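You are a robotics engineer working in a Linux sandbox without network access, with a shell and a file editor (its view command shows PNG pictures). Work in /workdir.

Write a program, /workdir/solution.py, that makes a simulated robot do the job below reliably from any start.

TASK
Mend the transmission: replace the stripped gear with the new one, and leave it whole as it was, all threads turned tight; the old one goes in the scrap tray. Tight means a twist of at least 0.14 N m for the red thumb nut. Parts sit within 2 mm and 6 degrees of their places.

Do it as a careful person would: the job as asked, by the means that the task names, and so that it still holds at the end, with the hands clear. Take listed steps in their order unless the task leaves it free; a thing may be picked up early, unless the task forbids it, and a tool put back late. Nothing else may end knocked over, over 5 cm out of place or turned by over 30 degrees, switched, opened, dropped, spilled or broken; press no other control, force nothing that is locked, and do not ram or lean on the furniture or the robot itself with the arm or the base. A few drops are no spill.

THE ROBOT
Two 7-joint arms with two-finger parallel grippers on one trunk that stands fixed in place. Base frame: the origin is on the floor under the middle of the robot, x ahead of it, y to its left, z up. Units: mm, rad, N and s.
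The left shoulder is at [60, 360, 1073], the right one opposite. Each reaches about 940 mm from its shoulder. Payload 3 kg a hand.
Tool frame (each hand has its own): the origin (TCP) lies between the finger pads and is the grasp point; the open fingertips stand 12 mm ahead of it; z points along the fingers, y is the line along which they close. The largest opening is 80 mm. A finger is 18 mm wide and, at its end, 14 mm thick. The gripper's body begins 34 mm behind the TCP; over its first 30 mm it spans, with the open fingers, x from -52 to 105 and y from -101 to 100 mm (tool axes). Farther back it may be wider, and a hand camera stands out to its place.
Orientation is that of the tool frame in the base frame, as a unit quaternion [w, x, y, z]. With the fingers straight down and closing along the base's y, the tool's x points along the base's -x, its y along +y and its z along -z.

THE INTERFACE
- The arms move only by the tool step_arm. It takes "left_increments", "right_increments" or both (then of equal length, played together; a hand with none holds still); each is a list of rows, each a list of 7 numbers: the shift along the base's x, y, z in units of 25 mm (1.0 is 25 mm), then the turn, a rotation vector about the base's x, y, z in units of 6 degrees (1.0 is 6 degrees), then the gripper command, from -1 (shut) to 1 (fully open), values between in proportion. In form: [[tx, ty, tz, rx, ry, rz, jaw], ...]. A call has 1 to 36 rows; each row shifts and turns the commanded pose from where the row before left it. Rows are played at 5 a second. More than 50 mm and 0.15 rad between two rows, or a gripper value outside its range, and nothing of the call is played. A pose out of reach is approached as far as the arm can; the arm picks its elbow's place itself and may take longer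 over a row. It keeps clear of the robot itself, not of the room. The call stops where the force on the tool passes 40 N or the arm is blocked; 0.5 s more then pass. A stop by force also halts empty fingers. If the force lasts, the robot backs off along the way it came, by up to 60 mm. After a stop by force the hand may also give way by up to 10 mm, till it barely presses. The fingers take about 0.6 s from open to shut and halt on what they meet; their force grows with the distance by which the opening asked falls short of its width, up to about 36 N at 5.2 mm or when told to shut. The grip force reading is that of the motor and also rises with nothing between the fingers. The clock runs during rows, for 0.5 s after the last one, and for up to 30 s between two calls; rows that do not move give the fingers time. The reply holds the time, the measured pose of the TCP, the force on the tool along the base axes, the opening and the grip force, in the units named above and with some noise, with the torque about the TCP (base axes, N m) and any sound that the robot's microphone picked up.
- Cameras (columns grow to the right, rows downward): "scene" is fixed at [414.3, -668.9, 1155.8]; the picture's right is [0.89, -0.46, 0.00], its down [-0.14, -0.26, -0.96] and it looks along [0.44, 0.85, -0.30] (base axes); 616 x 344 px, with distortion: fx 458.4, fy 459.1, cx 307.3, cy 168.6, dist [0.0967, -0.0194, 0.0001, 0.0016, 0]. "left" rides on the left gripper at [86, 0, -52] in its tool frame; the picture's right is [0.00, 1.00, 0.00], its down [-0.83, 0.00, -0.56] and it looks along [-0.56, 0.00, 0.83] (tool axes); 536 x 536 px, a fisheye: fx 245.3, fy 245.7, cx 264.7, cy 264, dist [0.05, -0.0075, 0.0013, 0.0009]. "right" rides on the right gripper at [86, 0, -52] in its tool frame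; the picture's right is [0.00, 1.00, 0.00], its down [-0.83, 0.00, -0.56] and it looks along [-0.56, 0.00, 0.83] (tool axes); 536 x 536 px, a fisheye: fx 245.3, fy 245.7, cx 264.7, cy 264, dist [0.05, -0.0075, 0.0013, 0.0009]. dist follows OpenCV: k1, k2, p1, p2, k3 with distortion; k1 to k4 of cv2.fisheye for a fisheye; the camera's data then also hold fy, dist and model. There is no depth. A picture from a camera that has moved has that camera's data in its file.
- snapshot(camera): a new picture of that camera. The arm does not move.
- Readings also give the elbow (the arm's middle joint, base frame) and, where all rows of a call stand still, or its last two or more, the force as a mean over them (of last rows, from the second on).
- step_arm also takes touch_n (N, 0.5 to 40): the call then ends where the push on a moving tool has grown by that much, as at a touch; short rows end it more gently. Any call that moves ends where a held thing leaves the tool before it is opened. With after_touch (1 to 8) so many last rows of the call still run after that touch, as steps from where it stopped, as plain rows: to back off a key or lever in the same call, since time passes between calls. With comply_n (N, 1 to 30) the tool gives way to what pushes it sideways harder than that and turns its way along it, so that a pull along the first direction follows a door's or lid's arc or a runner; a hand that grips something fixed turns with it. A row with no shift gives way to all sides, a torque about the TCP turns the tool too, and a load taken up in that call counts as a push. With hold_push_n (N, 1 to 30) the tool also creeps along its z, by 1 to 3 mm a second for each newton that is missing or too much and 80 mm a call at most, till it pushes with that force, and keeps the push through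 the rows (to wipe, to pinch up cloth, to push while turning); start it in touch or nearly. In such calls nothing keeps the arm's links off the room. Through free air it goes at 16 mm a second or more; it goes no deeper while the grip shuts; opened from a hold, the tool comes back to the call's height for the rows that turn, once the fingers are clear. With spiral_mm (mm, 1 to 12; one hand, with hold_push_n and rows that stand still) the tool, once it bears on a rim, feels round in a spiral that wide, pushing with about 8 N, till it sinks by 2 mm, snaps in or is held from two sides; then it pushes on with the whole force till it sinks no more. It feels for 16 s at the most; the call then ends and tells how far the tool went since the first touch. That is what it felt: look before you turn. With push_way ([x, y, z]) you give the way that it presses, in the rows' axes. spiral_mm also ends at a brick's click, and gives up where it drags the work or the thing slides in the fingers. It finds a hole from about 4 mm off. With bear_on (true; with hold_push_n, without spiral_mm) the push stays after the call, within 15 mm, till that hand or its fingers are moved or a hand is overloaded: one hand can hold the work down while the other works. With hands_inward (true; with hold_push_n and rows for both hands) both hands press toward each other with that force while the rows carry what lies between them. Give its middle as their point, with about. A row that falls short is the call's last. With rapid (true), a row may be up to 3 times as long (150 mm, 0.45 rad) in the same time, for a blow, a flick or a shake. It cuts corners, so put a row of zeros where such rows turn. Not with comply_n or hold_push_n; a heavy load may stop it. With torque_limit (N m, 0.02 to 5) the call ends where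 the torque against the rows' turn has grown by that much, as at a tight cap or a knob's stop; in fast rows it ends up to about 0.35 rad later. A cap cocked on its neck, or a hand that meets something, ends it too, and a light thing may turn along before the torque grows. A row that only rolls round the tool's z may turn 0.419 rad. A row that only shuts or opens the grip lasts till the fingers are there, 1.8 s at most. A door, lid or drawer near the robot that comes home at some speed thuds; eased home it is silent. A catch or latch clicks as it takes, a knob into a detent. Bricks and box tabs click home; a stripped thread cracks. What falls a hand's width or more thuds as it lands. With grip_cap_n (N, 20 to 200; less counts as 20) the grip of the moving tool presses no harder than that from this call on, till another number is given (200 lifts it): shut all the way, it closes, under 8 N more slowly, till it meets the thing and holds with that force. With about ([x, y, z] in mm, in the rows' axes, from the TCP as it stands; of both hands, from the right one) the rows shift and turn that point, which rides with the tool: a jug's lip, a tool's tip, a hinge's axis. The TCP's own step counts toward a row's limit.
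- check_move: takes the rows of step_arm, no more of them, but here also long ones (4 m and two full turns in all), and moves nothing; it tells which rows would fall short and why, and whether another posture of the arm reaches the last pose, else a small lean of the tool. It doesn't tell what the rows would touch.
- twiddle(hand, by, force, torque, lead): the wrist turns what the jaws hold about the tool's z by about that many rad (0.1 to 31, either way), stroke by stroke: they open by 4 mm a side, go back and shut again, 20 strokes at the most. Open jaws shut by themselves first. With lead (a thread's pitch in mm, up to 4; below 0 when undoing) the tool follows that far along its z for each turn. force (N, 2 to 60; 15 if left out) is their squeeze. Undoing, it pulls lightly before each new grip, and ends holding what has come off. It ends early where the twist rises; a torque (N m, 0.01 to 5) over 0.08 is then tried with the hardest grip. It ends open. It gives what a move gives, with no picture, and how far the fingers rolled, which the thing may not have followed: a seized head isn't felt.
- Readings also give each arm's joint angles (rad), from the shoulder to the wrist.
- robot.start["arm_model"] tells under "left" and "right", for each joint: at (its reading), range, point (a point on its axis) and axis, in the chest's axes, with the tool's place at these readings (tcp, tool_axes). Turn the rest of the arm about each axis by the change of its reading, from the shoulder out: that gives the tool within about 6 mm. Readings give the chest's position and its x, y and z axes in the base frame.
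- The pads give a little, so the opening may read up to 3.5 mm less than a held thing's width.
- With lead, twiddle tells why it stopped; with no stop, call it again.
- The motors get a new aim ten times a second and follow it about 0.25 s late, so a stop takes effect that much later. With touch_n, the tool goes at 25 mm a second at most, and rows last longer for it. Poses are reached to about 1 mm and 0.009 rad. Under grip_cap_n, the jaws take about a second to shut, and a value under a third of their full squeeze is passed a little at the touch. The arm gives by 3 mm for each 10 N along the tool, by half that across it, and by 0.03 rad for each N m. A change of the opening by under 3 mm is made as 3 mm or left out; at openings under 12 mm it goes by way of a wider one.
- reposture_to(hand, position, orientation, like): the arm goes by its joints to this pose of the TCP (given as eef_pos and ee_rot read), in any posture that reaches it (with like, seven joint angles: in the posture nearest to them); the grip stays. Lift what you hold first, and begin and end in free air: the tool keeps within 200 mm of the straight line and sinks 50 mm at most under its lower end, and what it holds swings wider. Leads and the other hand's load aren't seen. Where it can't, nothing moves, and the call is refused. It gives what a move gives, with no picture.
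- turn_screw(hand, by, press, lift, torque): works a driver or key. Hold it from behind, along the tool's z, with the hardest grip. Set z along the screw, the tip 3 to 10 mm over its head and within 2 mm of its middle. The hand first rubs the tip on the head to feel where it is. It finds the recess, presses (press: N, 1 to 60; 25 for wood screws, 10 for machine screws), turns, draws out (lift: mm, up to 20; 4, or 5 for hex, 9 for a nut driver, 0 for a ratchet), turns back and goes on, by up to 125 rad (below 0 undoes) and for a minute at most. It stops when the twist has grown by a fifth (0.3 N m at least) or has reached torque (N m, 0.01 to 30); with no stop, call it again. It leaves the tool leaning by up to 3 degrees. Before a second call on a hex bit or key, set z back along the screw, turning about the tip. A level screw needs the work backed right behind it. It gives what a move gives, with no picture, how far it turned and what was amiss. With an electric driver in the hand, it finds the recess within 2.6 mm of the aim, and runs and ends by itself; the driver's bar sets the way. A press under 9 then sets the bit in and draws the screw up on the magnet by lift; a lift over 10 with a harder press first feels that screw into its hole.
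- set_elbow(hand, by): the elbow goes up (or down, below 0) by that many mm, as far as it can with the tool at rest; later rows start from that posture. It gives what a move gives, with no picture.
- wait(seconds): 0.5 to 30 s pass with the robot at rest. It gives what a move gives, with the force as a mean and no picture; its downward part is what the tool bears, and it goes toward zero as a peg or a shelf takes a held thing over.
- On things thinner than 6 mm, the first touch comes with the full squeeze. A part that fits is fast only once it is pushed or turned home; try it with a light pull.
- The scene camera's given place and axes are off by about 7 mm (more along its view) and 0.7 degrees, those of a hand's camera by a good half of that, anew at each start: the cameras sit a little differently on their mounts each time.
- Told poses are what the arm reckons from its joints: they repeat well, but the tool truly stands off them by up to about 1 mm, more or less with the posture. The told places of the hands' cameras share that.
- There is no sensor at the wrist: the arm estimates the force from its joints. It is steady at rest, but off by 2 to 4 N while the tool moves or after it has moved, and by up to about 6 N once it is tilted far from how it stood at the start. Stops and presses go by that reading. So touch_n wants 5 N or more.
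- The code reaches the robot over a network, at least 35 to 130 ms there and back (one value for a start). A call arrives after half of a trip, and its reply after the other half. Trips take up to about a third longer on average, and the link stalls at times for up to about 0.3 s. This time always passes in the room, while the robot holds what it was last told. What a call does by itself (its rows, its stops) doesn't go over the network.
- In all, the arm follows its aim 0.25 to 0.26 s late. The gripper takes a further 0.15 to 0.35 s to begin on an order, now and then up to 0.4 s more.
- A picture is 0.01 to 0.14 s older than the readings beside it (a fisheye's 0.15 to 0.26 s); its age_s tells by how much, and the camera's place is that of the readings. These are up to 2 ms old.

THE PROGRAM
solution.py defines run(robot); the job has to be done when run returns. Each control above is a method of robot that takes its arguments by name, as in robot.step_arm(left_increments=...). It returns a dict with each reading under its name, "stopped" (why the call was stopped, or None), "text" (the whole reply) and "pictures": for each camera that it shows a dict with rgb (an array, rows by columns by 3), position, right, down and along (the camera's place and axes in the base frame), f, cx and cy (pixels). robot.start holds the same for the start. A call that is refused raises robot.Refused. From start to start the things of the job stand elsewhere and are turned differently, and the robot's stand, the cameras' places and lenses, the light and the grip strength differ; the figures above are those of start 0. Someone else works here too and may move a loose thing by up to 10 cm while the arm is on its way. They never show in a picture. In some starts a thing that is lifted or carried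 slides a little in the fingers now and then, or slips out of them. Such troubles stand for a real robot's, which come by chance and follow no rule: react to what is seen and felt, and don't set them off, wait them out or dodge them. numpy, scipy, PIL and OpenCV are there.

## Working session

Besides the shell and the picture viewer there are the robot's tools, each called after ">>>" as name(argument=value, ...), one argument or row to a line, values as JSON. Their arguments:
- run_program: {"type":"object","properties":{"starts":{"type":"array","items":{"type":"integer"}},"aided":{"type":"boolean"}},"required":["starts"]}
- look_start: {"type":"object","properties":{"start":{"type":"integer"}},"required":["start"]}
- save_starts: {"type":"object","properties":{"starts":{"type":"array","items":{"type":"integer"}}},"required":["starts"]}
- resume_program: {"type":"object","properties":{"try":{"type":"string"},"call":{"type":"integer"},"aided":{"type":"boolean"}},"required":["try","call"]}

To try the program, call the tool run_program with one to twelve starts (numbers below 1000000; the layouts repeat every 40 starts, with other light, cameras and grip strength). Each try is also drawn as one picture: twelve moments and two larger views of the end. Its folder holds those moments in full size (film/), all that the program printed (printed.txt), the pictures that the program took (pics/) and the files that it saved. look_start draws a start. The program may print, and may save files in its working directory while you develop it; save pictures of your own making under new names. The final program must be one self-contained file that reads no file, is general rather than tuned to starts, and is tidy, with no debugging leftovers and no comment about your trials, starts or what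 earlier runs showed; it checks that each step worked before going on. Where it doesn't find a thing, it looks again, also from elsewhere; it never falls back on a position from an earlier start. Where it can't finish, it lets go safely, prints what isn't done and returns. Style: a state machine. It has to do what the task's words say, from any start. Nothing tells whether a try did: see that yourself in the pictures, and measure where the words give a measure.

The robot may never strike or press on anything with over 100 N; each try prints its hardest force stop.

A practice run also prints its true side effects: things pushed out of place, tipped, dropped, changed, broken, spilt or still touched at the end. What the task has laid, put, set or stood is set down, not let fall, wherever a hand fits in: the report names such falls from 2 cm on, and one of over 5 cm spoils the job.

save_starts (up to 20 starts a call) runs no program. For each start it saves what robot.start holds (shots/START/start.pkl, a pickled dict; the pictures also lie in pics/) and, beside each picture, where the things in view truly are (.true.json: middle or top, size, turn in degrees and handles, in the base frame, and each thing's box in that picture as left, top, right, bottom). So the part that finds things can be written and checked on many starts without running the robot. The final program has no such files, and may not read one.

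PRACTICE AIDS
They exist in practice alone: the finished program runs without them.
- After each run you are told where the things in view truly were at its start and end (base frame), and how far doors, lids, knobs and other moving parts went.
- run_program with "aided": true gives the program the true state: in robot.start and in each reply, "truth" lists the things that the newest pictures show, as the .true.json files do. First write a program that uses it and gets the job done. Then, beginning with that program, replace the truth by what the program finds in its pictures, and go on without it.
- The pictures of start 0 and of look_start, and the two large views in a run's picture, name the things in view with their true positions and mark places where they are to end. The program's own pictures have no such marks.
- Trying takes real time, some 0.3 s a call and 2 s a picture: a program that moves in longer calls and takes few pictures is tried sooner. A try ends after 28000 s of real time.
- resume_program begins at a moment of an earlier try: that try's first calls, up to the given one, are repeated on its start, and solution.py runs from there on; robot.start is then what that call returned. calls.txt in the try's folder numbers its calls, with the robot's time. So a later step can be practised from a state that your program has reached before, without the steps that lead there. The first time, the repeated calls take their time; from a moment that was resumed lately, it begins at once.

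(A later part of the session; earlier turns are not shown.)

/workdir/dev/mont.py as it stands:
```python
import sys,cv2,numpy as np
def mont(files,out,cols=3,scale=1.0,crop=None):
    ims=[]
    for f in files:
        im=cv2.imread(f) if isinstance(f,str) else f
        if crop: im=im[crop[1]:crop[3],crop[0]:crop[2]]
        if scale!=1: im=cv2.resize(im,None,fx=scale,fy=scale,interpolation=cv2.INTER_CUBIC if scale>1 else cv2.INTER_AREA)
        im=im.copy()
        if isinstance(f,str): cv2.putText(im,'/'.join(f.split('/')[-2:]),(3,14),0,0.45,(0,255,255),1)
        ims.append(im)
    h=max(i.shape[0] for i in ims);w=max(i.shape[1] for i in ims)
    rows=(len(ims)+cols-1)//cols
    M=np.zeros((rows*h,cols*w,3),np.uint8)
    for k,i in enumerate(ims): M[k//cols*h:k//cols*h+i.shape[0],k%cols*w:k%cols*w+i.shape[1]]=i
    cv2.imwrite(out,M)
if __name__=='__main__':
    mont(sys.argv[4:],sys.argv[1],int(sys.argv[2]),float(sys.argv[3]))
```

```bash
cd /workdir/dev; cat p4_find.py p5_hand.py
```

```text
def rate(view, shape, poses, width):
    """A rough measure of how well the picture bears out the shape at each of the poses."""
    def steps(points, way):
        inner = view.sample(view.project(points - width * way), image)
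        outer = view.sample(view.project(points + width * way), image)
        return np.tanh(contrast(inner - outer, (inner + outer).mean(-1) / 2, shape.tints[some]) / shape.faint)

    scale = view.focal[0] / np.linalg.norm(poses[:, :3] - view.place, axis=1).mean()
    image = cv2.GaussianBlur(view.rgb, (0, 0), max(0.8, 0.45 * width * scale))
    some = np.linspace(0, len(shape.points) - 1, min(len(shape.points), 110)).astype(int)
    side, rates = shape.side[some], []
    for block in np.array_split(poses, 1 + len(poses) // 1500):
        points = placed(shape.points[some], block)
        normals = turned(shape.normals[some], block[:, 3:])
        shown = (side == 0) | (side * ((view.place - points) * normals).sum(-1) > 0)
        merit = steps(points, normals)
        if not shape.opaque:
            merit -= steps(points, np.cross(UP, normals))
        rates.append((merit * shown).sum(1) / shown.sum(1))
    return np.concatenate(rates)


def candidates(view, shape, guess, radius, swing, step, count, others=None):
    """The best rated poses on a grid round the guess, well apart from each other."""
    line = np.arange(-(radius // step), radius // step + 1) * step
    shifts = np.stack(np.meshgrid(line, line, 0), -1).reshape(-1, 3)
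    places = guess[:3] + shifts[np.linalg.norm(shifts, axis=1) <= radius]
    if others is not None:
        places = places[view.shows(places + shape.height * UP, others)]
    turn = min(3 * step, 12)
    turns = min(swing, shape.period / 2) // turn
    poses = np.concatenate([np.c_[places, np.full(len(places), guess[3] + k * turn)]
                            for k in np.arange(-turns, turns + 1)])
    if not len(poses):
        return []
    rates, best = rate(view, shape, poses, 0.6 * step), []
    while len(best) < count and rates.max() > 0:
        best.append(poses[rates.argmax()])
        near = np.hypot(*(poses - best[-1])[:, :2].T) < 3 * step
        rates[near & (abs(poses[:, 3] - best[-1][3]) <= (turn / 2 if others is None else 360))] = 0
    return best


def find(view, shape, guess, radius, swing, others=(), slack=0.3):
    """Fits of the shape within radius, swing and slack (in height) of the guess, the best first."""
    guess, grain = np.array(guess, float), shape.grain
    if radius <= 2 * grain:
        starts = [guess, *candidates(view, shape, guess, radius, swing, grain / 2, 4 if shape.period else 1)]
    else:
        rough = candidates(view, shape, guess, radius, swing, grain, 3 + radius // 40, others)
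        starts = [start for pose in rough
                  for start in candidates(view, shape, pose, 2 * grain, min(swing, 30), grain / 2, 1)]
    spread = [3, 3, slack, 5 if shape.period else 0.01]
    return sorted((fit([view], shape, start, spread, others) for start in starts), key=lambda f: -f[1])


def is_brass(view, gear):
    face = outline(disc(16), 4)[0]
    pixels = view.project(gear[:3] + np.c_[face, np.full(len(face), GEAR_SHAPE.height)])
    red, _, blue = np.median(view.sample(pixels), 0)
    return red - blue > 0.22 * (red + blue)


def sight_board(view):
    """The rough pose of the green board, if any of it shows, and whether all of it does."""
    red, green, _ = cv2.GaussianBlur(view.rgb, (0, 0), 2).transpose(2, 0, 1)
    greenness = np.where(green > 25, (green - red) / (green + red + 1), -1)
    level = np.percentile(greenness, 99)
    mask = greenness > max(level - 0.05, np.median(greenness[green > 25]) + 0.04)
    count, labels, stats, _ = cv2.connectedComponentsWithStats(
        cv2.morphologyEx(mask.astype(np.uint8), cv2.MORPH_OPEN, np.ones((3, 3))))
    if count < 2 or stats[1:, cv2.CC_STAT_AREA].max() < 1500:
        return None, False
    pixels = np.argwhere(labels == 1 + stats[1:, cv2.CC_STAT_AREA].argmax())[:, ::-1]
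    depth = 300.0
    flat = (view.at_height(pixels, view.place[2] - depth) - view.place)[:, :2]
    middle, sides, yaw = cv2.minAreaRect(flat.astype(np.float32))
    scale = 2 * BOARD_HALF[0] / min(sides)
    pose = np.r_[view.place + scale * np.r_[middle, -depth], wrap(yaw + 90 * (sides[0] > sides[1]), 180)]
    if abs(scale * max(sides) / (2 * BOARD_HALF[1]) - 1) > 0.1:
        return pose, False
    pose, agreement = fit([view], BOARD, pose, [20, 20, 20, 3], reaches=(10, 6, 4, 3))
    return pose, agreement > 0.5
# ---------------------------------------------------------------------- hands

class Setback(Exception):
    """A step has not worked. It may be tried again."""


class Dropped(Setback):
    """The held part has left the fingers."""


def stance_at(point, yaw=0.0, tilt=0.0):
    return np.array([*point[:3], yaw, tilt], float)


def raised(stance, by):
    return stance + (0, 0, by, 0, 0)


def at_level(stance, z):
    return raised(stance, z - stance[2])


def attitude_of(stances):
    return Rotation.from_euler('ZY', np.asarray(stances)[..., 3:], degrees=True) * FINGERS_DOWN


def clearance(stance, opening, points, floor):
    """How far the hand, with its fingers at this opening, keeps from the points and the floor."""
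    attitude, half = attitude_of(stance).as_matrix(), opening / 2
    boxes = np.array([((-9, -half - 15, -12), (9, half + 15, 12)),
                      ((-15, -half - 26, -34), (15, half + 26, -12)),
                      ((-52, -101, -64), (105, 101, -34)),
                      ((-60, -105, -200), (115, 105, -64))], float)
    local = (points - stance[:3]) @ attitude
    beyond = np.maximum(boxes[:, :1] - local, local - boxes[:, 1:])
    lowest = stance[2] + np.minimum(boxes[2:, 0] * attitude[2], boxes[2:, 1] * attitude[2]).sum(1).min()
    return min(np.linalg.norm(np.maximum(beyond, 0), axis=-1).min(initial=np.inf), 2 * (lowest - floor))


class Link:
    """The robot, with its newest readings and the sounds that it has heard."""

    def __init__(self, robot):
        self.robot, self.reply, self.sounds = robot, robot.start, ''

    def call(self, control, **arguments):
        try:
            reply = getattr(self.robot, control)(**arguments)
        except self.robot.Refused as refusal:
            raise Setback(f'{control} was refused: {refusal}') from None
        self.reply = {**self.reply, **reply}
        self.sounds += str(reply.get('heard') or '')
        return reply


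class Hand:
    """One arm with its gripper and camera."""

    def __init__(self, link, side):
        self.link, self.side = link, side
        self.inward = 1 if side == 'right' else -1
        model = link.robot.start['arm_model'][side]
        self.shoulder = np.array(link.robot.start['chest position']) + model['point'][0]
        self.roll_range = np.degrees(model['range'][6])
        self.rest = stance_at(self.shoulder + (370, 80 * self.inward, 0))
        self.jaw = 1.0
        self.correction, self.calibrated = np.zeros(6), False
        self.load, self.load_rise, self.load_turn = None, 0.0, 0.0
        self.view = None

    def read(self, name):
        return np.array(self.link.reply[f'{self.side}_{name}'], float)

    @property
    def position(self):
        return self.read('eef_pos')

    @property
    def attitude(self):
        return Rotation.from_quat(np.roll(self.read('ee_rot'), -1))

    @property
    def opening(self):
        return float(self.read('gripper_width'))

    @property
    def stance(self):
        yaw, tilt, _ = (self.attitude * FINGERS_DOWN.inv()).as_euler('ZYX', degrees=True)
        about = self.bearing(self.position) - self.inward * np.degrees(self.read('joint angles')[6])
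        return stance_at(self.position, about + wrap(yaw - about), tilt)

    @property
    def load_pose(self):
        return self.stance[:4] + (0, 0, -self.load_rise, self.load_turn)

    def bearing(self, point):
        return np.degrees(np.arctan2(point[1] - self.shoulder[1], point[0] - self.shoulder[0]))

    def yaw_range(self, point):
        low, high = sorted(self.bearing(point) - self.inward * self.roll_range)
        return low + 25, high - 25

    def reaches(self, stance):
        along = attitude_of(stance).apply(UP)
        wrist = stance[:3] - 207 * along - self.shoulder
        stretch = np.hypot(wrist @ along, np.linalg.norm(np.cross(wrist, along)) - 88)
        low, high = self.yaw_range(stance)
        return 300 < stretch < 715 and low <= stance[3] <= high

    def toward(self, point):
        """The upright stance nearest to a point that is well within reach."""
        way = np.asarray(point[:2]) - self.shoulder[:2]
        return stance_at([*(self.shoulder[:2] + unit(way) * np.clip(np.hypot(*way), 430, 770)), point[2]])

    def picture(self, reply):
        held = [(self.load.shape, self.load_pose)] if self.load else []
        return View(reply['pictures'][self.side], self.position, self.attitude, self.opening,
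                    self.correction, held)

    def look(self):
        self.link.call('wait', seconds=0.5)
        self.check_load()
        self.view = self.picture(self.link.call('snapshot', camera=self.side))
        return self.view

    def check_load(self, stopped=''):
        if self.load and ('left the tool' in stopped or self.opening < self.load.width - 4):
            raise Dropped(f'the {self.load.name} has slipped out of the fingers')

    def play(self, steps, **options):
        """Plays steps of mm and degrees, and tells why they were stopped, if they were."""
        rows = [[*map(float, np.divide(step, (25, 25, 25, 6, 6, 6))), self.jaw] for step in steps]
        for first in range(0, len(rows), 36):
            reply = self.link.call('step_arm', **{f'{self.side}_increments': rows[first:first + 36]}, **options)
            self.check_load(reply['stopped'] or '')
            if reply['stopped']:
                return reply['stopped']
        return None

    def head_for(self, goal, pace, **options):
        here = self.stance
        count = int(max(np.linalg.norm((goal - here)[:3]) / pace, abs(goal - here)[3:].sum() / 7)) + 1
        path = np.linspace(here, goal, count + 1)
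        attitudes = Rotation.concatenate([self.attitude, attitude_of(path[1:])])
        turns = (attitudes[1:] * attitudes[:-1].inv()).as_rotvec(degrees=True)
        return self.play(np.c_[np.diff(path[:, :3], axis=0), turns], **options)

    def move(self, goal, pace=25, **options):
        """Goes through free air to a stance."""
        for _ in range(3):
            stopped = self.head_for(goal, pace, **options)
            if stopped:
                raise Setback(f'the {self.side} hand has met something')
            if abs(self.stance - goal).max() < 3:
                return
        raise Setback(f'the {self.side} hand falls short of its aim')

    def settle(self, goal):
        for _ in range(3):
            if (abs(self.stance - goal) < (0.2, 0.2, 0.4, 0.5, 0.5)).all():
                return
            self.move(goal, 8)

    def rise(self, z):
        if self.position[2] < z - 2:
            self.move(at_level(self.stance, z), 15)

    def travel(self, goal, safe_z):
        """Goes to a stance at or above the safe height."""
        self.rise(safe_z)
        self.move(at_level(goal, max(goal[2], safe_z)), 20 if self.load else 35)

    def feel_down(self, goal, force, pace=2):
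        """Sinks toward a stance, and tells whether it touched: a true touch comes twice at one height."""
        height = np.inf
        while self.head_for(goal, pace, touch_n=force):
            if self.position[2] > height - 1:
                return True
            height = self.position[2]
        return False

    def press(self, force, steps, **options):
        """Plays steps while pushing along the fingers."""
        return self.play(steps, hold_push_n=force, **options)

    def ease(self, force):
        """Takes back the depth that a push has left in the commanded pose."""
        self.play([(0, 0, 0.2 * force, 0, 0, 0)] * 3)

    def open(self, opening):
        self.load, self.jaw = None, min(opening, 80) / 40 - 1
        self.play([STILL])

    def shut(self, squeeze=200):
        self.jaw = -1.0
        self.play([STILL] * 2, grip_cap_n=squeeze)

    def twiddle(self, **arguments):
        """Turns what the jaws are round, and tells why that stopped, if it did."""
        self.load, yaw = None, self.stance[3]
        stopped = self.link.call('twiddle', hand=self.side, **arguments)['stopped'] or ''
        if 'come off' not in stopped:
            self.open(NUT.width + 12)
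            self.move(stance_at(self.position, yaw))
        return stopped
```

```bash
cd /workdir/dev; cat p6_bench.py
```

```text
# ---------------------------------------------------------------------- bench

class Bench:
    """What is known of the things on the repair board."""

    def __init__(self, board):
        self.board = board
        self.places = {}   # the poses of the things that stand or lie by themselves
        self.mounted = {part: part.seat for part in (OLD_GEAR, PLATE, NUT, HOOD)}

    @property
    def level(self):
        return self.board[2]

    def pose(self, thing):
        if thing in self.mounted:
            return self.places[GEARBOX] + (0, 0, self.mounted[thing], 0)
        return self.places[thing]

    def shape(self, thing):
        """A thing's shape; that of the transmission takes in the mounted parts."""
        shape = copy(thing.shape)
        for part, height in self.mounted.items() if thing is GEARBOX else ():
            shape.opaque = shape.opaque + [(discs, low + height, high + height)
                                           for discs, low, high in part.shape.opaque]
            shape.skin = np.r_[shape.skin, part.shape.skin + height * UP]
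            shape.height = max(shape.height, height + part.shape.height)
        return shape

    def others(self, thing):
        return [(self.shape(other), pose) for other, pose in self.places.items() if other is not thing]

    def obstacles(self, but=None):
        return np.concatenate([placed(shape.skin, pose) for shape, pose in self.others(but)])

    def off_board(self, points):
        return outside(turned(points[..., :2] - self.board[:2], -self.board[3]), MAT)

    def in_tray(self, point):
        tray = self.places.get(TRAY)
        return tray is not None and abs(turned(point[:2] - tray[:2], -tray[3])).max() < 45

    def supports(self, thing, pose):
        """The heights of what a thing may lie on at a place, the likeliest first."""
        if thing is NEW_GEAR and gap(pose, self.places.get(PEG, pose)) < 12:
            return [self.level + PEG_LEDGE, self.level]
        if isinstance(thing, Part) and self.in_tray(pose):
            return [self.level + TRAY_FLOOR]
        return [self.level - 4 * (self.off_board(pose) > 0)]

    def note_laid(self, part, pose):
        self.places[part] = np.r_[pose[:2], self.supports(part, pose)[0], pose[3]]

    def believes(self, view, thing, pose, agreement, others):
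        share = Trace(view, self.shape(thing), pose, others).share
        if np.less((agreement, share), thing.shape.sure).any() or self.off_board(pose) > 120:
            return False
        return thing not in (OLD_GEAR, NEW_GEAR) or is_brass(view, pose) == (thing is OLD_GEAR)

    def confirm(self, view, thing, guess, swing=30):
        """Notes the pose of a thing that shows close to the guess, and tells whether it does."""
        shape, others = self.shape(thing), self.others(thing) + view.held
        pose, agreement = find(view, shape, guess, 2 * shape.grain, swing, others)[0]
        if not self.believes(view, thing, pose, agreement, others):
            return False
        self.places[thing] = np.r_[pose[:2], guess[2], wrap(pose[3])]
        if thing is NEW_GEAR and pose[2] > self.level + PEG_LEDGE - 1:
            self.places[PEG] = np.r_[pose[:2], self.level, 0]
        return True

    def search(self, view, thing, guess, radius, swing):
        """Like confirm, for a thing that may be anywhere within the radius."""
        shape, others = self.shape(thing), self.others(thing) + view.held
        for pose, agreement in find(view, shape, guess, radius, swing, others, slack=4):
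            sight = np.r_[pose[:3] + shape.height / 2 * UP - view.place, 0]
            if self.believes(view, thing, pose, agreement, others) and any(
                    self.confirm(view, thing, pose + sight * (z - pose[2]) / sight[2])
                    for z in self.supports(thing, pose)):
                return True
        return False

    def height_on_shaft(self, view, part):
        """How high over the board a part sits on the shaft, or None if it is not seen there."""
        base = self.places[GEARBOX]
        poses = base + np.outer(part.seat + np.arange(-1, 14), (0, 0, 1, 0))
        start = poses[rate(view, part.shape, poses, 0.8).argmax()]
        pose, agreement = fit([view], part.shape, start, [0.1, 0.1, 3, 5 if part.shape.period else 0.01])
        return pose[2] - self.level if agreement > 0.45 else None

    def update(self, view, thing, radius=130):
        """Finds a thing again: where it was, or round there, or fallen back on the shaft."""
        if thing in self.mounted:
            thing = GEARBOX
        last = self.places[thing]
        if (self.confirm(view, thing, last, 30 if isinstance(thing, Part) else 0)
                or self.search(view, thing, last, radius, 180 if radius > 130 else 40)):
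            return True
        height = self.height_on_shaft(view, thing) if isinstance(thing, Part) else None
        if height is not None:
            self.mounted[thing] = height
            del self.places[thing]
        return height is not None

    def review(self, view):
        """Looks for the things that should show well but are no longer where they were."""
        for thing, pose in list(self.places.items()):
            shape, others = self.shape(thing), self.others(thing) + view.held
            if thing is PEG or gap(pose, view.place) > 220 or Trace(view, shape, pose, others).share < shape.sure[1]:
                continue
            if fit([view], shape, pose, [3, 3, 1, 3], others)[1] < shape.sure[0] - 0.05:
                self.search(view, thing, pose, 130, 40)

    def free_spots(self, wish, radius):
        """Places on the board with this much room round them, the nearest to the wish first."""
        line = np.arange(-304, 305, 8)
        spots = wish[:2] + np.stack(np.meshgrid(line, line), -1).reshape(-1, 2)
        spots = spots[self.off_board(spots) < 5 - min(radius, 42)]
        spots = spots[KDTree(self.obstacles()[:, :2]).query(spots)[0] > radius]
        spots = [np.r_[spot, self.level] for spot in spots if not self.in_tray(spot)]
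        return sorted(spots, key=lambda spot: gap(spot, wish))
```

```bash
cd /workdir/dev; cat p7_job.py; cat hook.py; cat lib.py
```

```text
# ------------------------------------------------------------------------ job

YAWS = np.arange(-210, 211, 15)
TILTS = (0, 12, -12, 20, -20, 32, -32)
THREAD_START = 92     # the nut's height over the board where its thread begins
THREAD_PITCH = 1.0
HOOD_ON_CATCH = 55.4  # the hood's height over the board before it is pressed home
SNUG = 0.1            # N m; the transmission bears this much without being held
TIGHT = 0.15          # N m; a little over what the task asks
RETRIES = 4


class State(Enum):
    SURVEY = 'finding the things'
    HOOD_OFF = 'taking off the hood'
    NUT_OFF = 'taking off the thumb nut'
    PLATE_OFF = 'taking off the pressure plate'
    GEAR_OUT = 'putting the stripped gear in the scrap tray'
    GEAR_IN = 'fitting the new gear'
    PLATE_ON = 'fitting the pressure plate'
    NUT_ON = 'screwing on the thumb nut'
    TIGHTEN = 'tightening the thumb nut'
    HOOD_ON = 'fitting the hood'
    INSPECT = 'the last check'
    DONE = 'done'


class Job:
    """The states of the repair, each of which gives the next, and the skills that they use."""

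    def __init__(self, robot):
        self.link = Link(robot)
        self.hands = [Hand(self.link, side) for side in ('right', 'left')]
        self.bench = None
        self.hand = None

    # Choosing a hand and its stance

    def nearest(self, point):
        return min(self.hands, key=lambda hand: gap(hand.shoulder, point) - hand.inward)

    def serves(self, hand, goal):
        return hand is self.nearest(goal) or hand.reaches(stance_at(goal))

    def safe_z(self):
        """The height at which the hand at work, and what it holds, pass over everything."""
        return self.bench.level + 123 + max(12, self.hand.load_rise if self.hand.load else 0)

    def best_stance(self, hand, point, part, liking=0.0, yaws=YAWS, tilts=(0,)):
        """The cost and stance of the best way to have the open fingers round a part at a point."""
        points = self.bench.obstacles(but=part)
        distances = np.hypot(*(points - point[:3])[:, :2].T)
        points = points[(distances > max(21, part.width / 2 + 1)) & (distances < 190)]
        best = np.inf, None
        for tilt, yaw in product(tilts, yaws):
            stance = raised(stance_at(point, yaw, tilt), min(abs(tilt) / 7, 3))
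            cost = 4 * abs(tilt) + 0.1 * abs(yaw - liking)
            if cost < best[0] and hand.reaches(stance):
                room = clearance(stance, part.width + 14, points, self.bench.level)
                cost += 3 * max(0, 14 - room)
                if room > 3 and cost < best[0]:
                    best = cost, stance
        return best

    def choose_grip(self, part, goal):
        pose, options = self.bench.pose(part), []
        for hand in self.hands:
            cost, stance = self.best_stance(hand, pose[:3] + part.rise * UP, part,
                                            liking=pose[3] if part is HOOD else 0, tilts=TILTS)
            cost += 45 * (not self.serves(hand, goal)) + 0.02 * gap(hand.shoulder, pose) + (hand is not self.hand)
            options.append((cost, hand, stance))
        _, hand, stance = min(options, key=lambda option: option[0])
        if stance is None:
            raise Setback(f'no hand gets at the {part.name}')
        return hand, stance

    def choose_spot(self, spots, tilts):
        """The best stance in which to set the held part down on one of the spots."""
        hand, best = self.hand, (np.inf, None)
        liking = -hand.load_turn if hand.load is HOOD else 0
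        for spot in spots:
            if gap(spot, spots[0]) > best[0]:
                break
            cost, stance = self.best_stance(hand, spot + hand.load_rise * UP, hand.load, liking, tilts=tilts)
            if cost + gap(spot, spots[0]) < best[0]:
                best = cost + gap(spot, spots[0]), stance
        if best[1] is None:
            raise Setback(f'there is no room to set the {hand.load.name} down')
        return best[1]

    # Looking

    def employ(self, hand):
        """Makes a hand the one at work, with the other out of its way."""
        for other in self.hands:
            if other is not hand and gap(other.position, other.rest) > 20:
                other.travel(other.rest, other.rest[2] - 100)
        self.hand = hand

    def circle_board(self):
        """Pictures of the board from all round, by the hand at work."""
        hand, board, views = self.hand, self.bench.board, []
        low, high = hand.yaw_range(hand.toward(board))
        rounds = np.linspace(low + 15, high - 15, 4)[::hand.inward]
        shifts = [(0, 0, 250), (-40, -70, 165), (0, 0, 165), (-40, 70, 165), (0, 0, 165), (-30, 0, 165)]
        for shift, yaw in zip(shifts, [0, *rounds, 0]):
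            hand.travel(stance_at(hand.toward(board[:3] + shift), yaw), board[2] + 160)
            views.append(hand.look())
        return views

    def calibrate(self, views):
        self.hand.correction, board, agreement = calibrate(views, self.bench.board)
        if agreement < 0.4:
            raise Setback(f"the {self.hand.side} camera does not make out the board's edges")
        self.hand.calibrated = True
        return board

    def use(self, hand):
        self.employ(hand)
        if not hand.calibrated:
            self.calibrate(self.circle_board())

    def locate(self, thing):
        """Finds a thing from where the hand stands, or else from elsewhere. Tells if it stayed put."""
        hand, bench, before = self.hand, self.bench, self.bench.pose(thing)
        view = hand.look()
        bench.review(view)
        if bench.update(view, thing):
            return np.linalg.norm((bench.pose(thing) - before)[:3]) < 5
        middle = bench.board[:2]
        lookouts = [(before[:2], 170, 0, 130), (before[:2], 200, 90, 130), (middle, 250, 180, 330),
                    (middle + (-50, 150), 220, 0, 330), (middle + (-50, -150), 220, 0, 330)]
        for place, height, turn, radius in lookouts:
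            point = hand.toward([*place, bench.level + height])
            low, high = hand.yaw_range(point)
            hand.travel(stance_at(point, np.clip(turn * hand.inward, low, high)), self.safe_z())
            if bench.update(hand.look(), thing, radius):
                return False
        raise Setback(f'the {thing.name} is nowhere to be seen')

    def see_load(self, view):
        """The pose of the held part, which may have slid down in the fingers."""
        hand, part = self.hand, self.hand.load
        fits = [fit([view], part.shape, hand.load_pose - (0, 0, slide, 0), [0.5, 0.5, 1.5, 5])
                for slide in np.arange(0, part.overlap, 2)]
        slide = hand.load_pose[2] - max(fits, key=lambda f: f[1] + 0.01 * f[0][2])[0][2]
        if slide > 1.6:
            hand.load_rise += slide
        pose, agreement = find(view, part.shape, hand.load_pose, 4, 36)[0]
        if agreement < 0.45 or hand.load_rise > part.rise + 0.55 * part.overlap:
            raise Setback(f'the {part.name} sits badly in the fingers')
        hand.load_turn = pose[3] - hand.stance[3]
        return pose

    # Handling

    def reach_for(self, part, goal):
        """Brings the open fingers of the best hand round a part."""
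        for _ in range(5):
            hand, stance = self.choose_grip(part, goal)
            self.use(hand)
            hand.open(part.width + 20)
            hand.travel(stance, self.safe_z())
            if not self.locate(part):
                continue
            again, checked = self.choose_grip(part, goal)
            if again is not hand or abs(checked - stance).max() > 20:
                continue
            hand.move(raised(checked, 20), 10, touch_n=12)
            if self.locate(part):
                break
        else:
            raise Setback(f'the {part.name} does not stay where it is seen')
        checked[:2] = self.bench.pose(part)[:2]
        hand.settle(raised(checked, 20))
        if hand.feel_down(checked, 8, pace=4) and hand.position[2] > checked[2] + 2.5:
            raise Setback(f'the fingers do not get round the {part.name}')
        hand.settle(checked)

    def take_hold(self, part):
        """Shuts the fingers on a part and lifts it clear."""
        hand, bench, pose = self.hand, self.bench, self.bench.pose(part)
        hand.shut(part.squeeze)
        if abs(hand.opening - part.width) > 2.5:
            raise Setback(f'the fingers have missed the {part.name}')
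        hand.load, hand.load_rise, hand.load_turn = part, hand.position[2] - pose[2], pose[3] - hand.stance[3]
        bench.mounted.pop(part, None)
        bench.places.pop(part, None)
        hand.move(raised(hand.stance, 34), 5)
        hand.rise(self.safe_z())

    def set_down(self, stance):
        """Lowers the held part till it rests, lets go and sees where it lies."""
        hand, part = self.hand, self.hand.load
        hand.move(raised(stance, 28), 12, touch_n=12)
        touched = hand.feel_down(raised(stance, -8), 5, pace=3)
        if not touched or hand.position[2] > stance[2] + part.overlap + 2:
            raise Setback(f'the {part.name} does not come to rest where it should')
        self.bench.note_laid(part, hand.load_pose)
        hand.open(part.width + 9)
        hand.move(raised(hand.stance, 40), 8)
        self.locate(part)
        hand.rise(self.safe_z())

    def lay_aside(self, goal):
        """Sets the held part down on the board, where the hand that serves the goal gets at it."""
        hand, bench, part = self.hand, self.bench, self.hand.load
        shaft, taker = bench.places[GEARBOX], self.nearest(goal)
        wish = shaft[:2] + np.multiply(part.lane, (1, self.nearest(shaft).inward))
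        radius = np.hypot(*part.shape.skin[:, :2].T).max() + 8
        for _ in range(3):
            spots = [spot for spot in bench.free_spots(wish, radius) if taker.reaches(stance_at(spot + (12, 0, 0)))]
            stance = self.choose_spot(spots, [round(hand.stance[4])])
            if abs(hand.stance - stance)[[0, 1, 3]].max() < 5:
                return self.set_down(stance)
            hand.travel(stance, self.safe_z())
            bench.review(hand.look())
        raise Setback(f'no place stays free for the {part.name}')

    def pick_up(self, part, goal):
        self.reach_for(part, goal)
        if part is NUT and NUT in self.bench.mounted:
            self.unscrew()
        self.take_hold(part)

    def fetch(self, part, thing):
        """Gets a part into an upright hand that serves the thing, by way of the board if need be."""
        for _ in range(3):
            goal = self.bench.pose(thing)[:3] + (SHAFT_TOP if thing is GEARBOX else 0) * UP
            self.pick_up(part, goal)
            if abs(self.hand.stance[4]) < 3 and self.serves(self.hand, goal):
                return
            self.lay_aside(goal)
        raise Setback(f'the {part.name} cannot be brought to the {thing.name}')

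    def take_off(self, part):
        self.pick_up(part, self.bench.places[GEARBOX])
        self.lay_aside(self.bench.places[GEARBOX])

    def unscrew(self):
        """Turns the nut off its thread, after which it hangs a little low in the fingers."""
        for _ in range(6):
            if 'come off' in self.hand.twiddle(by=-31, force=25, lead=-THREAD_PITCH):
                self.bench.mounted[NUT] = self.hand.position[2] - self.bench.level - NUT.rise - 3
                return
        raise Setback('the thumb nut does not come off')

    def screw_down(self):
        """Runs the nut down its thread till the twist rises."""
        for _ in range(5):
            if 'rose' in self.hand.twiddle(by=31, force=20, lead=THREAD_PITCH, torque=SNUG):
                return
        raise Setback('the thumb nut does not run down its thread')

    def line_up(self, skew):
        """Brings the held part over the shaft and turns it to fit, but for the skew."""
        hand, bench, part = self.hand, self.bench, self.hand.load
        height = SHAFT_TOP + (7 if part is HOOD else 3)
        pose = hand.load_pose
        for attempt in range(6):
            shaft, here = bench.places[GEARBOX], hand.stance
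            period = part.shape.period or 15
            fitting = here[3] + wrap(shaft[3] + skew - pose[3], period) if part.shape.period else 0
            seat = np.r_[shaft[:2], bench.level + part.seat + hand.load_rise]
            stance = self.best_stance(hand, seat, part, here[3] if attempt else 0,
                                      fitting + period * np.arange(-14, 15))[1]
            if stance is None:
                raise Setback(f'the hand cannot hold the {part.name} over the shaft')
            stance[:2] -= turned((pose - here[:4])[:2], stance[3] - here[3])
            stance = raised(stance, height - part.seat)
            if attempt > 1 and (abs(stance - here) < (1.2, 1.2, 2, 3, 1)).all():
                return stance
            if attempt == 0 or abs(stance - here).max() > 6:
                hand.travel(stance, self.safe_z())
            if attempt:
                hand.move(stance, 8, touch_n=12)
                hand.settle(stance)
            self.locate(GEARBOX)
            pose = self.see_load(hand.view)
        raise Setback(f'the {part.name} does not line up with the shaft')

    def slide_on(self, stance, rest):
        """Lowers the held part along its guide, and tells whether it got down to where it rests."""
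        hand, part = self.hand, self.hand.load
        base = self.bench.level + hand.load_rise
        entry = at_level(stance, base + part.entry + 3)
        if not hand.feel_down(entry, 10, pace=5):
            hand.settle(entry)
        hand.feel_down(at_level(stance, base + rest - 3), 7, pace=1.5)
        height = hand.position[2] - base
        if height > rest + 1.5:
            on_rim = height > part.entry - 2
            hand.press(10, [STILL] * (2 if on_rim else 12), **({'spiral_mm': 2.5} if on_rim else {}))
            height = hand.position[2] - base
            hand.ease(8)
        return height < rest + np.clip((part.entry - rest) / 2, 1.5, 4)

    def mount(self, part, rest):
        """Fetches a part and puts it on the transmission, still holding it."""
        self.fetch(part, GEARBOX)
        for skew in (0, 0, 4, -4):
            stance = self.line_up(skew)
            if self.slide_on(stance, rest):
                return
            self.hand.move(at_level(self.hand.stance, stance[2]), 5)
        raise Setback(f'the {part.name} does not go on')

    def leave_mounted(self, part):
        """Lets go of a part on the transmission and sees that it sits on its seat."""
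        hand, bench = self.hand, self.bench
        hand.open(part.width + 14)
        bench.mounted[part] = part.seat
        hand.move(at_level(hand.stance, self.safe_z()), 8)
        self.locate(GEARBOX)
        height = bench.height_on_shaft(hand.view, part)
        if height is not None and height > part.seat + 3:
            bench.mounted[part] = height
            raise Setback(f'the {part.name} stands {height - part.seat:.0f} mm proud of its seat')
< truncated lines 319-334 >
... whole)

    def find_things(self, views):
        bench = self.bench
        bench.places.clear()
        for thing in (GEARBOX, TRAY, NEW_GEAR):
            if not any(bench.search(view, thing, bench.board, 300, swing)
                       for swing, view in product((20, 180), views)):
                raise Setback(f'the {thing.name} is nowhere to be seen')

    def touch_board(self):
        """The board's height, felt with the fingertips."""
        hand, bench = self.hand, self.bench
        hand.open(40)
        spots = bench.free_spots(bench.board[:2] - (115, 0), 60)
        for spot in spots:
            stance = stance_at(spot + FINGERTIP * UP)
            if hand.reaches(stance) and clearance(raised(stance, -15), 40, bench.obstacles(), -np.inf) > 12:
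                hand.travel(stance, self.safe_z() + 20)
                hand.move(raised(stance, 30), 12, touch_n=12)
                touched = hand.feel_down(raised(stance, -25), 5)
                level = hand.position[2] - FINGERTIP
                hand.rise(self.safe_z())
                if touched:
                    return level
                break
        raise Setback('the board cannot be felt')

    def survey(self):
        self.bench = bench = Bench(self.find_board())
        self.employ(self.nearest(bench.board))
        views = self.circle_board()
        bench.board = self.calibrate(views)
        self.find_things(views)
        sunk = self.touch_board() - bench.level
        bench.board[2] += sunk
        bench.board = self.calibrate(views)
        for pose in bench.places.values():
            pose[2] += sunk
        return State.HOOD_OFF

    def hood_off(self):
        self.take_off(HOOD)
        return State.NUT_OFF

    def nut_off(self):
        self.take_off(NUT)
        return State.PLATE_OFF

    def plate_off(self):
        self.take_off(PLATE)
        return State.GEAR_OUT

    def gear_out(self):
        bench = self.bench
        self.fetch(OLD_GEAR, TRAY)
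        hand = self.hand
        for _ in range(4):
            tray = bench.places[TRAY]
            spots = [placed([(x, y, TRAY_FLOOR)], tray)[0] for x, y in product((0, -8, 8, -16, 16), repeat=2)]
            stance = self.choose_spot(sorted(spots, key=lambda spot: gap(spot, tray)), TILTS[:5])
            hand.travel(stance, self.safe_z())
            if self.locate(TRAY):
                break
        else:
            raise Setback('the scrap tray does not stay where it is seen')
        stance[:2] += (bench.places[TRAY] - tray)[:2]
        self.set_down(stance)
        if not bench.in_tray(bench.pose(OLD_GEAR)):
            raise Setback('the stripped gear is not in the tray')
        return State.INSPECT if HOOD in bench.mounted else State.GEAR_IN

    def gear_in(self):
        self.mount(NEW_GEAR, NEW_GEAR.seat)
        self.leave_mounted(NEW_GEAR)
        return State.PLATE_ON

    def plate_on(self):
        self.mount(PLATE, PLATE.seat)
        self.leave_mounted(PLATE)
        return State.NUT_ON

    def nut_on(self):
        self.mount(NUT, THREAD_START)
        self.bench.mounted[NUT] = THREAD_START
        self.screw_down()
        self.leave_mounted(NUT)
        return State.TIGHTEN

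    def tighten(self):
        """Turns the snug nut till the fingers slide on it, pressing down so that the transmission stays put.

        The wrist then tries the twist. If that isn't felt, the nut gets a second stroke from snug.
        """
        self.reach_for(NUT, self.bench.places[GEARBOX])
        hand = self.hand
        grip = hand.stance
        for _ in range(2):
            hand.settle(grip + (0, 0, 0, 45, 0))
            hand.shut()
            if abs(hand.opening - NUT.width) > 2.5:
                raise Setback('the fingers have missed the thumb nut')
            hand.press(10, [(0, 0, 0, 0, 0, -3)] * 30)
            hand.open(NUT.width + 12)
            hand.ease(11)
            hand.settle(grip)
            if 'rose' in hand.twiddle(by=0.4, force=20, lead=THREAD_PITCH, torque=TIGHT):
                break
            self.screw_down()
        self.leave_mounted(NUT)
        return State.HOOD_ON

    def hood_on(self):
        self.mount(HOOD, HOOD_ON_CATCH)
        hand = self.hand
        before, self.link.sounds = hand.position[2], ''
        hand.press(26, [STILL] * 8)
        home = 'snap' in self.link.sounds or hand.position[2] < before - 1
        hand.ease(20)
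        if not home:
            raise Setback('the hood does not snap home')
        self.leave_mounted(HOOD)
        return State.INSPECT

    def inspect(self):
        hand, bench = self.hand, self.bench
        hand.travel(hand.toward(bench.places[TRAY][:3] + (-40, 0, 170)), self.safe_z())
        self.locate(TRAY)
        self.locate(OLD_GEAR)
        return State.DONE if bench.in_tray(bench.pose(OLD_GEAR)) else State.GEAR_OUT

    # After a setback

    def recover(self):
        """Leaves the hand at work empty and clear of the things."""
        hand, bench = self.hand, self.bench
        if not hand or not bench:
            return
        if hand.load:
            try:
                hand.check_load()
                hand.rise(self.safe_z())
                self.lay_aside(bench.places[GEARBOX])
            except Setback:
                self.let_go()
        hand.open(max(hand.opening + 6, 30))
        hand.rise(self.safe_z())

    def let_go(self):
        """Lowers whatever is still held till it rests, and opens."""
        hand, part = self.hand, self.hand.load
        if part:
            self.bench.note_laid(part, hand.load_pose)
            hand.load = None
            if hand.opening > part.width - 4:
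                hand.feel_down(at_level(hand.stance, self.bench.level), 6, pace=4)


def run(robot):
    job = Job(robot)
    state, setbacks = State.SURVEY, 0
    while state is not State.DONE and setbacks <= RETRIES:
        try:
            if setbacks:
                job.recover()
            state, setbacks = getattr(job, state.name.lower())(), 0
        except Setback as setback:
            print(f'While {state.value}: {setback}.')
            setbacks += 1
    try:
        job.recover()
        job.employ(None)
    except Setback as setback:
        print(f'While drawing back: {setback}.')
    if state is State.DONE:
        print('The transmission is mended, and the stripped gear is in the scrap tray.')
    else:
        left = list(State)[list(State).index(state):-1]
        print('Not done:', '; '.join(step.value for step in left) + '.')


# ======================================================== development logging
import pickle as _pk, time as _tm, traceback as _tb
_NAME = {'clear gear hood': 'hood', 'red thumb nut': 'nut', 'pressure plate': 'plate', 'stripped gear': 'old', 'new gear': 'new', 'scrap tray': 'tray', 'transmission': 'box'}
_KEY = {HOOD: 'hood', NUT: 'nut', PLATE: 'plate', OLD_GEAR: 'old', NEW_GEAR: 'new', TRAY: 'tray', GEARBOX: 'box', PEG: 'peg'}
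_D = dict(T={}, log=[], n=0, depth=0, stack=[], job=None)
_F = open('log.txt', 'w', buffering=1)
np.set_printoptions(suppress=True, precision=1, linewidth=200)
def _say(*a):
    j = _D['job']
    print('%3d %5.0f' % (_D['n'], j.link.reply['time'] if j else 0), ' ' * _D['depth'], *a, file=_F)
def _true(k):
    t = _D['T'].get(k)
    if not t: return np.zeros(4)
    y = wrap(t['yaw'] + 90); c = np.array(t['centre'][:2], float) + turned([0, dict(box=-2, hood=10).get(k, 0)], y)
    return np.array([*c, t['centre'][2] - dict(box=49, hood=26, nut=7, plate=6, old=4, new=4, tray=12)[k], y])
def _short(a):
    if isinstance(a, Thing): return _KEY[a]
    if isinstance(a, Hand): return a.side
    if isinstance(a, (View, list)): return '.'
    if isinstance(a, tuple): return '(' + ' '.join(_short(x) for x in a) + ')'
    if isinstance(a, float): return '%.2f' % a
    return str(a)
def _trace(cls, name, after=None, quiet=False):
    f = getattr(cls, name)
    def g(self, *a, **k):
        if cls is Job: _D['job'] = self
        if not quiet: _say('>', name, *map(_short, a))
        _D['depth'] += 1; _D['stack'].append(name)
        try:
            r = f(self, *a, **k)
            if after: after(self, r, *a, **k)
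            return r
        except Setback as e:
            if not getattr(e, 'told', 0): e.told = 1; _say('!! SETBACK', e, '| hand', _D['job'].hand and _D['job'].hand.stance, '|', str(_D['job'].link.reply.get('stopped'))[:150])
            raise
        finally:
            _D['depth'] -= 1; _D['stack'].pop()
    setattr(cls, name, g)
_call = Link.call
def _logged(self, control, **k):
    r = _call(self, control, **k); _D['n'] += 1
    for t in r.get('truth') or []:
        if t['name'] in _NAME:
            key = _NAME[t['name']]; old = _D['T'].get(key); j = _D['job']
            if old and not any(h.load and _KEY[h.load] == key for h in j.hands) and (np.linalg.norm(np.subtract(t['centre'], old['centre'])[:2]) > 2.9 or key == 'box' and abs(t['yaw'] - old['yaw']) > 1):
                _say('** TRUTH MOVED', key, np.subtract(t['centre'], old['centre']), 'yaw', old['yaw'], t['yaw'], 'tilt', t['tilt'])
            _D['T'][key] = t
    if r.get('stopped') and 'changed by as much' not in r['stopped'] and control != 'twiddle': _say('** STOP', control, r['stopped'][:160])
    if r.get('heard'): _say('** HEARD', r['heard'])
    if control == 'twiddle' or 'hold_push_n' in k:
        h = _D['job'].hand
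        _say('  ', control, *[b for a, b in k.items() if 'incr' not in a], h.stance, 'F', h.read('ft_force'), 'Tz', h.read('torque')[2], r.get('fingers rolled'), 'g', h.read('grasp_force'), 'nut', _true('nut') - _true('box'), str(r['stopped'])[-90:])
    if control == 'snapshot':
        h = _D['job'].hand; pic = dict(r['pictures'][h.side]); pic.pop('rgb')
        _D['log'].append(dict(name='%03d_%s' % (len(_D['log']), '.'.join(_D['stack'])), side=h.side, pic=pic, pos=h.position, quat=h.attitude.as_quat(), width=h.opening, yaw=h.stance[3], T=dict(_D['T']), seen=[t['name'] for t in r.get('truth') or []], call=_D['n'], fix=h.correction, load=h.load and _KEY[h.load], rise=h.load_rise, turn=h.load_turn, board=_D['job'].bench and _D['job'].bench.board.copy()))
        cv2.imwrite('v%03d.png' % (len(_D['log']) - 1), r['pictures'][h.side]['rgb'][:, :, ::-1])
    return r
Link.call = _logged
def _err(k, p):
    d = p - _true(k); d[3] = wrap(d[3], dict(nut=1e-9, plate=1e-9, old=60, new=60).get(k, 360)); return d
for _n in 'survey hood_off nut_off plate_off gear_out gear_in plate_on nut_on tighten hood_on inspect recover let_go circle_board take_hold lay_aside set_down line_up leave_mounted'.split(): _trace(Job, _n)
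_trace(Job, 'reach_for', lambda s, r, part, goal: _say('at', s.hand.side, s.hand.stance, 'part-tcp', (_true(_KEY[part]) - s.hand.stance[:4])[:3]))
_trace(Job, 'calibrate', lambda s, r, v: _say('cal', s.hand.side, s.hand.correction, r), True)
_trace(Job, 'touch_board', lambda s, r: _say('level', r), True)
_trace(Job, 'locate', lambda s, r, t: _say('located', _KEY[t], r, s.bench.pose(t), 'err', _err(_KEY[t], s.bench.pose(t)), 'pic', len(_D['log']) - 1), True)
_trace(Job, 'see_load', lambda s, r, v: _say('load', _KEY[s.hand.load], s.hand.stance[3:], r - s.hand.stance[:4], 'rel err', _err(_KEY[s.hand.load], r) - _err('box', s.bench.places[GEARBOX])), True)
_trace(Job, 'slide_on', lambda s, r, st, rest: _say('slid', r, 'over rest %.1f' % (s.hand.load_pose[2] - s.bench.level - rest), 'shift', (s.hand.stance - st)[:2], 'F', s.hand.read('ft_force')))
_trace(Bench, 'height_on_shaft', lambda s, r, v, p: _say('height', _KEY[p], _short(r)), True)
_trace(Bench, 'search', lambda s, r, v, t, g, rad, sw: _say('search', _KEY[t], rad, r, s.places.get(t), 'pic', len(_D['log']) - 1), True)
_trace(Bench, 'confirm', lambda s, r, v, t, *a: r or _say('unconfirmed', _KEY[t], 'pic', len(_D['log']) - 1), True)
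_run = run
def run(robot):
    t0 = _tm.process_time()
    try: _run(robot)
    finally:
        _pk.dump(_D['log'], open('log.pkl', 'wb')); _say('END cpu %.0f' % (_tm.process_time() - t0), {k: _true(k) - _true('box') for k in _D['T']}, _true('box'))
import sys,pickle,glob
for f in('p1_geom','p2_shapes','p3_view','p4_find','p5_hand','p6_bench','p7_job'): exec(open('/workdir/dev/%s.py'%f).read(),globals())
sys.path.insert(0,'/workdir/dev')
from mont import mont
np.set_printoptions(suppress=True,linewidth=200,precision=2)
RUNS=sorted(glob.glob('runs/02[01]_*'))
def load(run):
    L=pickle.load(open(run+'/log.pkl','rb'))
    for e in L: e['file']=run+'/'+e['name']+'.png'; e['tag']=e['name'][4:]; e['run']=run
    return L
FIX=pickle.load(open('dev/fix0.pkl','rb'))
def view(e,fix=None):
    p=dict(e['pic']); p['rgb']=cv2.imread(e['file'])[:,:,::-1]
    return View(p,e['pos'],Rotation.from_quat(e['quat']),e['width'],FIX[e['run']][e['side']] if fix is None else fix)
def true(e,k):
    t=e['T'][k];y=wrap(t['yaw']+90);c=np.array(t['centre'][:2],float)+turned([0,dict(box=-2,hood=10).get(k,0)],y)
    z=t['centre'][2]-dict(box=49,hood=26,nut=7,plate=6,old=4,new=4,tray=12)[k]
    return np.array([*c,z,y])
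TH=lambda:dict(box=GEARBOX,nut=NUT,plate=PLATE,old=OLD_GEAR,new=NEW_GEAR,hood=HOOD,tray=TRAY)
SH=lambda:{k:t.shape for k,t in TH().items()}
def scene(e,but): return [(s,true(e,k)) for k,s in SH().items() if k!=but and k in e['T'] and k!='tray']
def show(img,g=.7): return np.clip(255*(np.clip(img,0,255)/255)**g,0,255).astype(np.uint8)[:,:,::-1].copy()
def draw(v,shape,pose,others=(),half=70,zoom=3,reach=2.5,c=None):
    t=Trace(v,shape,pose,others);t.measure(pose,reach);p=v.project(placed(t.points,pose))
    c=(p.mean(0) if c is None else np.array(c)).astype(int)
    M=np.float32([[zoom,0,zoom*(half-c[0])],[0,zoom,zoom*(half-c[1])]])
    im=cv2.warpAffine(show(v.rgb),M,(int(2*half*zoom),)*2,flags=cv2.INTER_CUBIC)
    for a,b,s in zip(p,t.found,t.strength):
        cv2.circle(im,tuple(((a-c+half)*zoom*8).astype(int)),8,(0,255,0),-1,cv2.LINE_AA,3)
        if s>.15 and np.linalg.norm(a-b)>.8: cv2.circle(im,tuple(((b-c+half)*zoom*8).astype(int)),8,(0,0,255),-1,cv2.LINE_AA,3)
    return im
NAME = dict(hood='clear gear hood', nut='red thumb nut', plate='pressure plate', old='stripped gear', new='new gear', tray='scrap tray', box='transmission')
def bench_of(e,L=None):
    b=true(e,'box');b[2]=748;B=Bench(b+[5,0,0,0]);B.places={GEARBOX:b};B.mounted={};held=[]
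    for k,t in TH().items():
        if k=='box' or k not in e['T']: continue
        p=true(e,k)
        if k!='tray' and gap(p,e['pos'])<6 and abs(e['pos'][2]-p[2]-t.rise)<7 and abs(e['width']-t.width)<3: held=[(t.shape,p)]
        elif k!='tray' and gap(p,b)<5 and abs(p[2]-748-t.seat)<8: B.mounted[t]=p[2]-748
        else: B.places[t]=p
    return B,held
def load2(run):
    L=pickle.load(open(run+'/log.pkl','rb'))
    for i,e in enumerate(L): e['file']=run+'/v%03d.png'%i; e['tag']=e['name'][4:]; e['run']=run; e['i']=i
    return L
def view2(e):
    v=view(e,e['fix'])
    if e['load']: v.held=[(SH()[e['load']],np.r_[e['pos']-e['rise']*UP,e['yaw']+e['turn']])]
    return v
```

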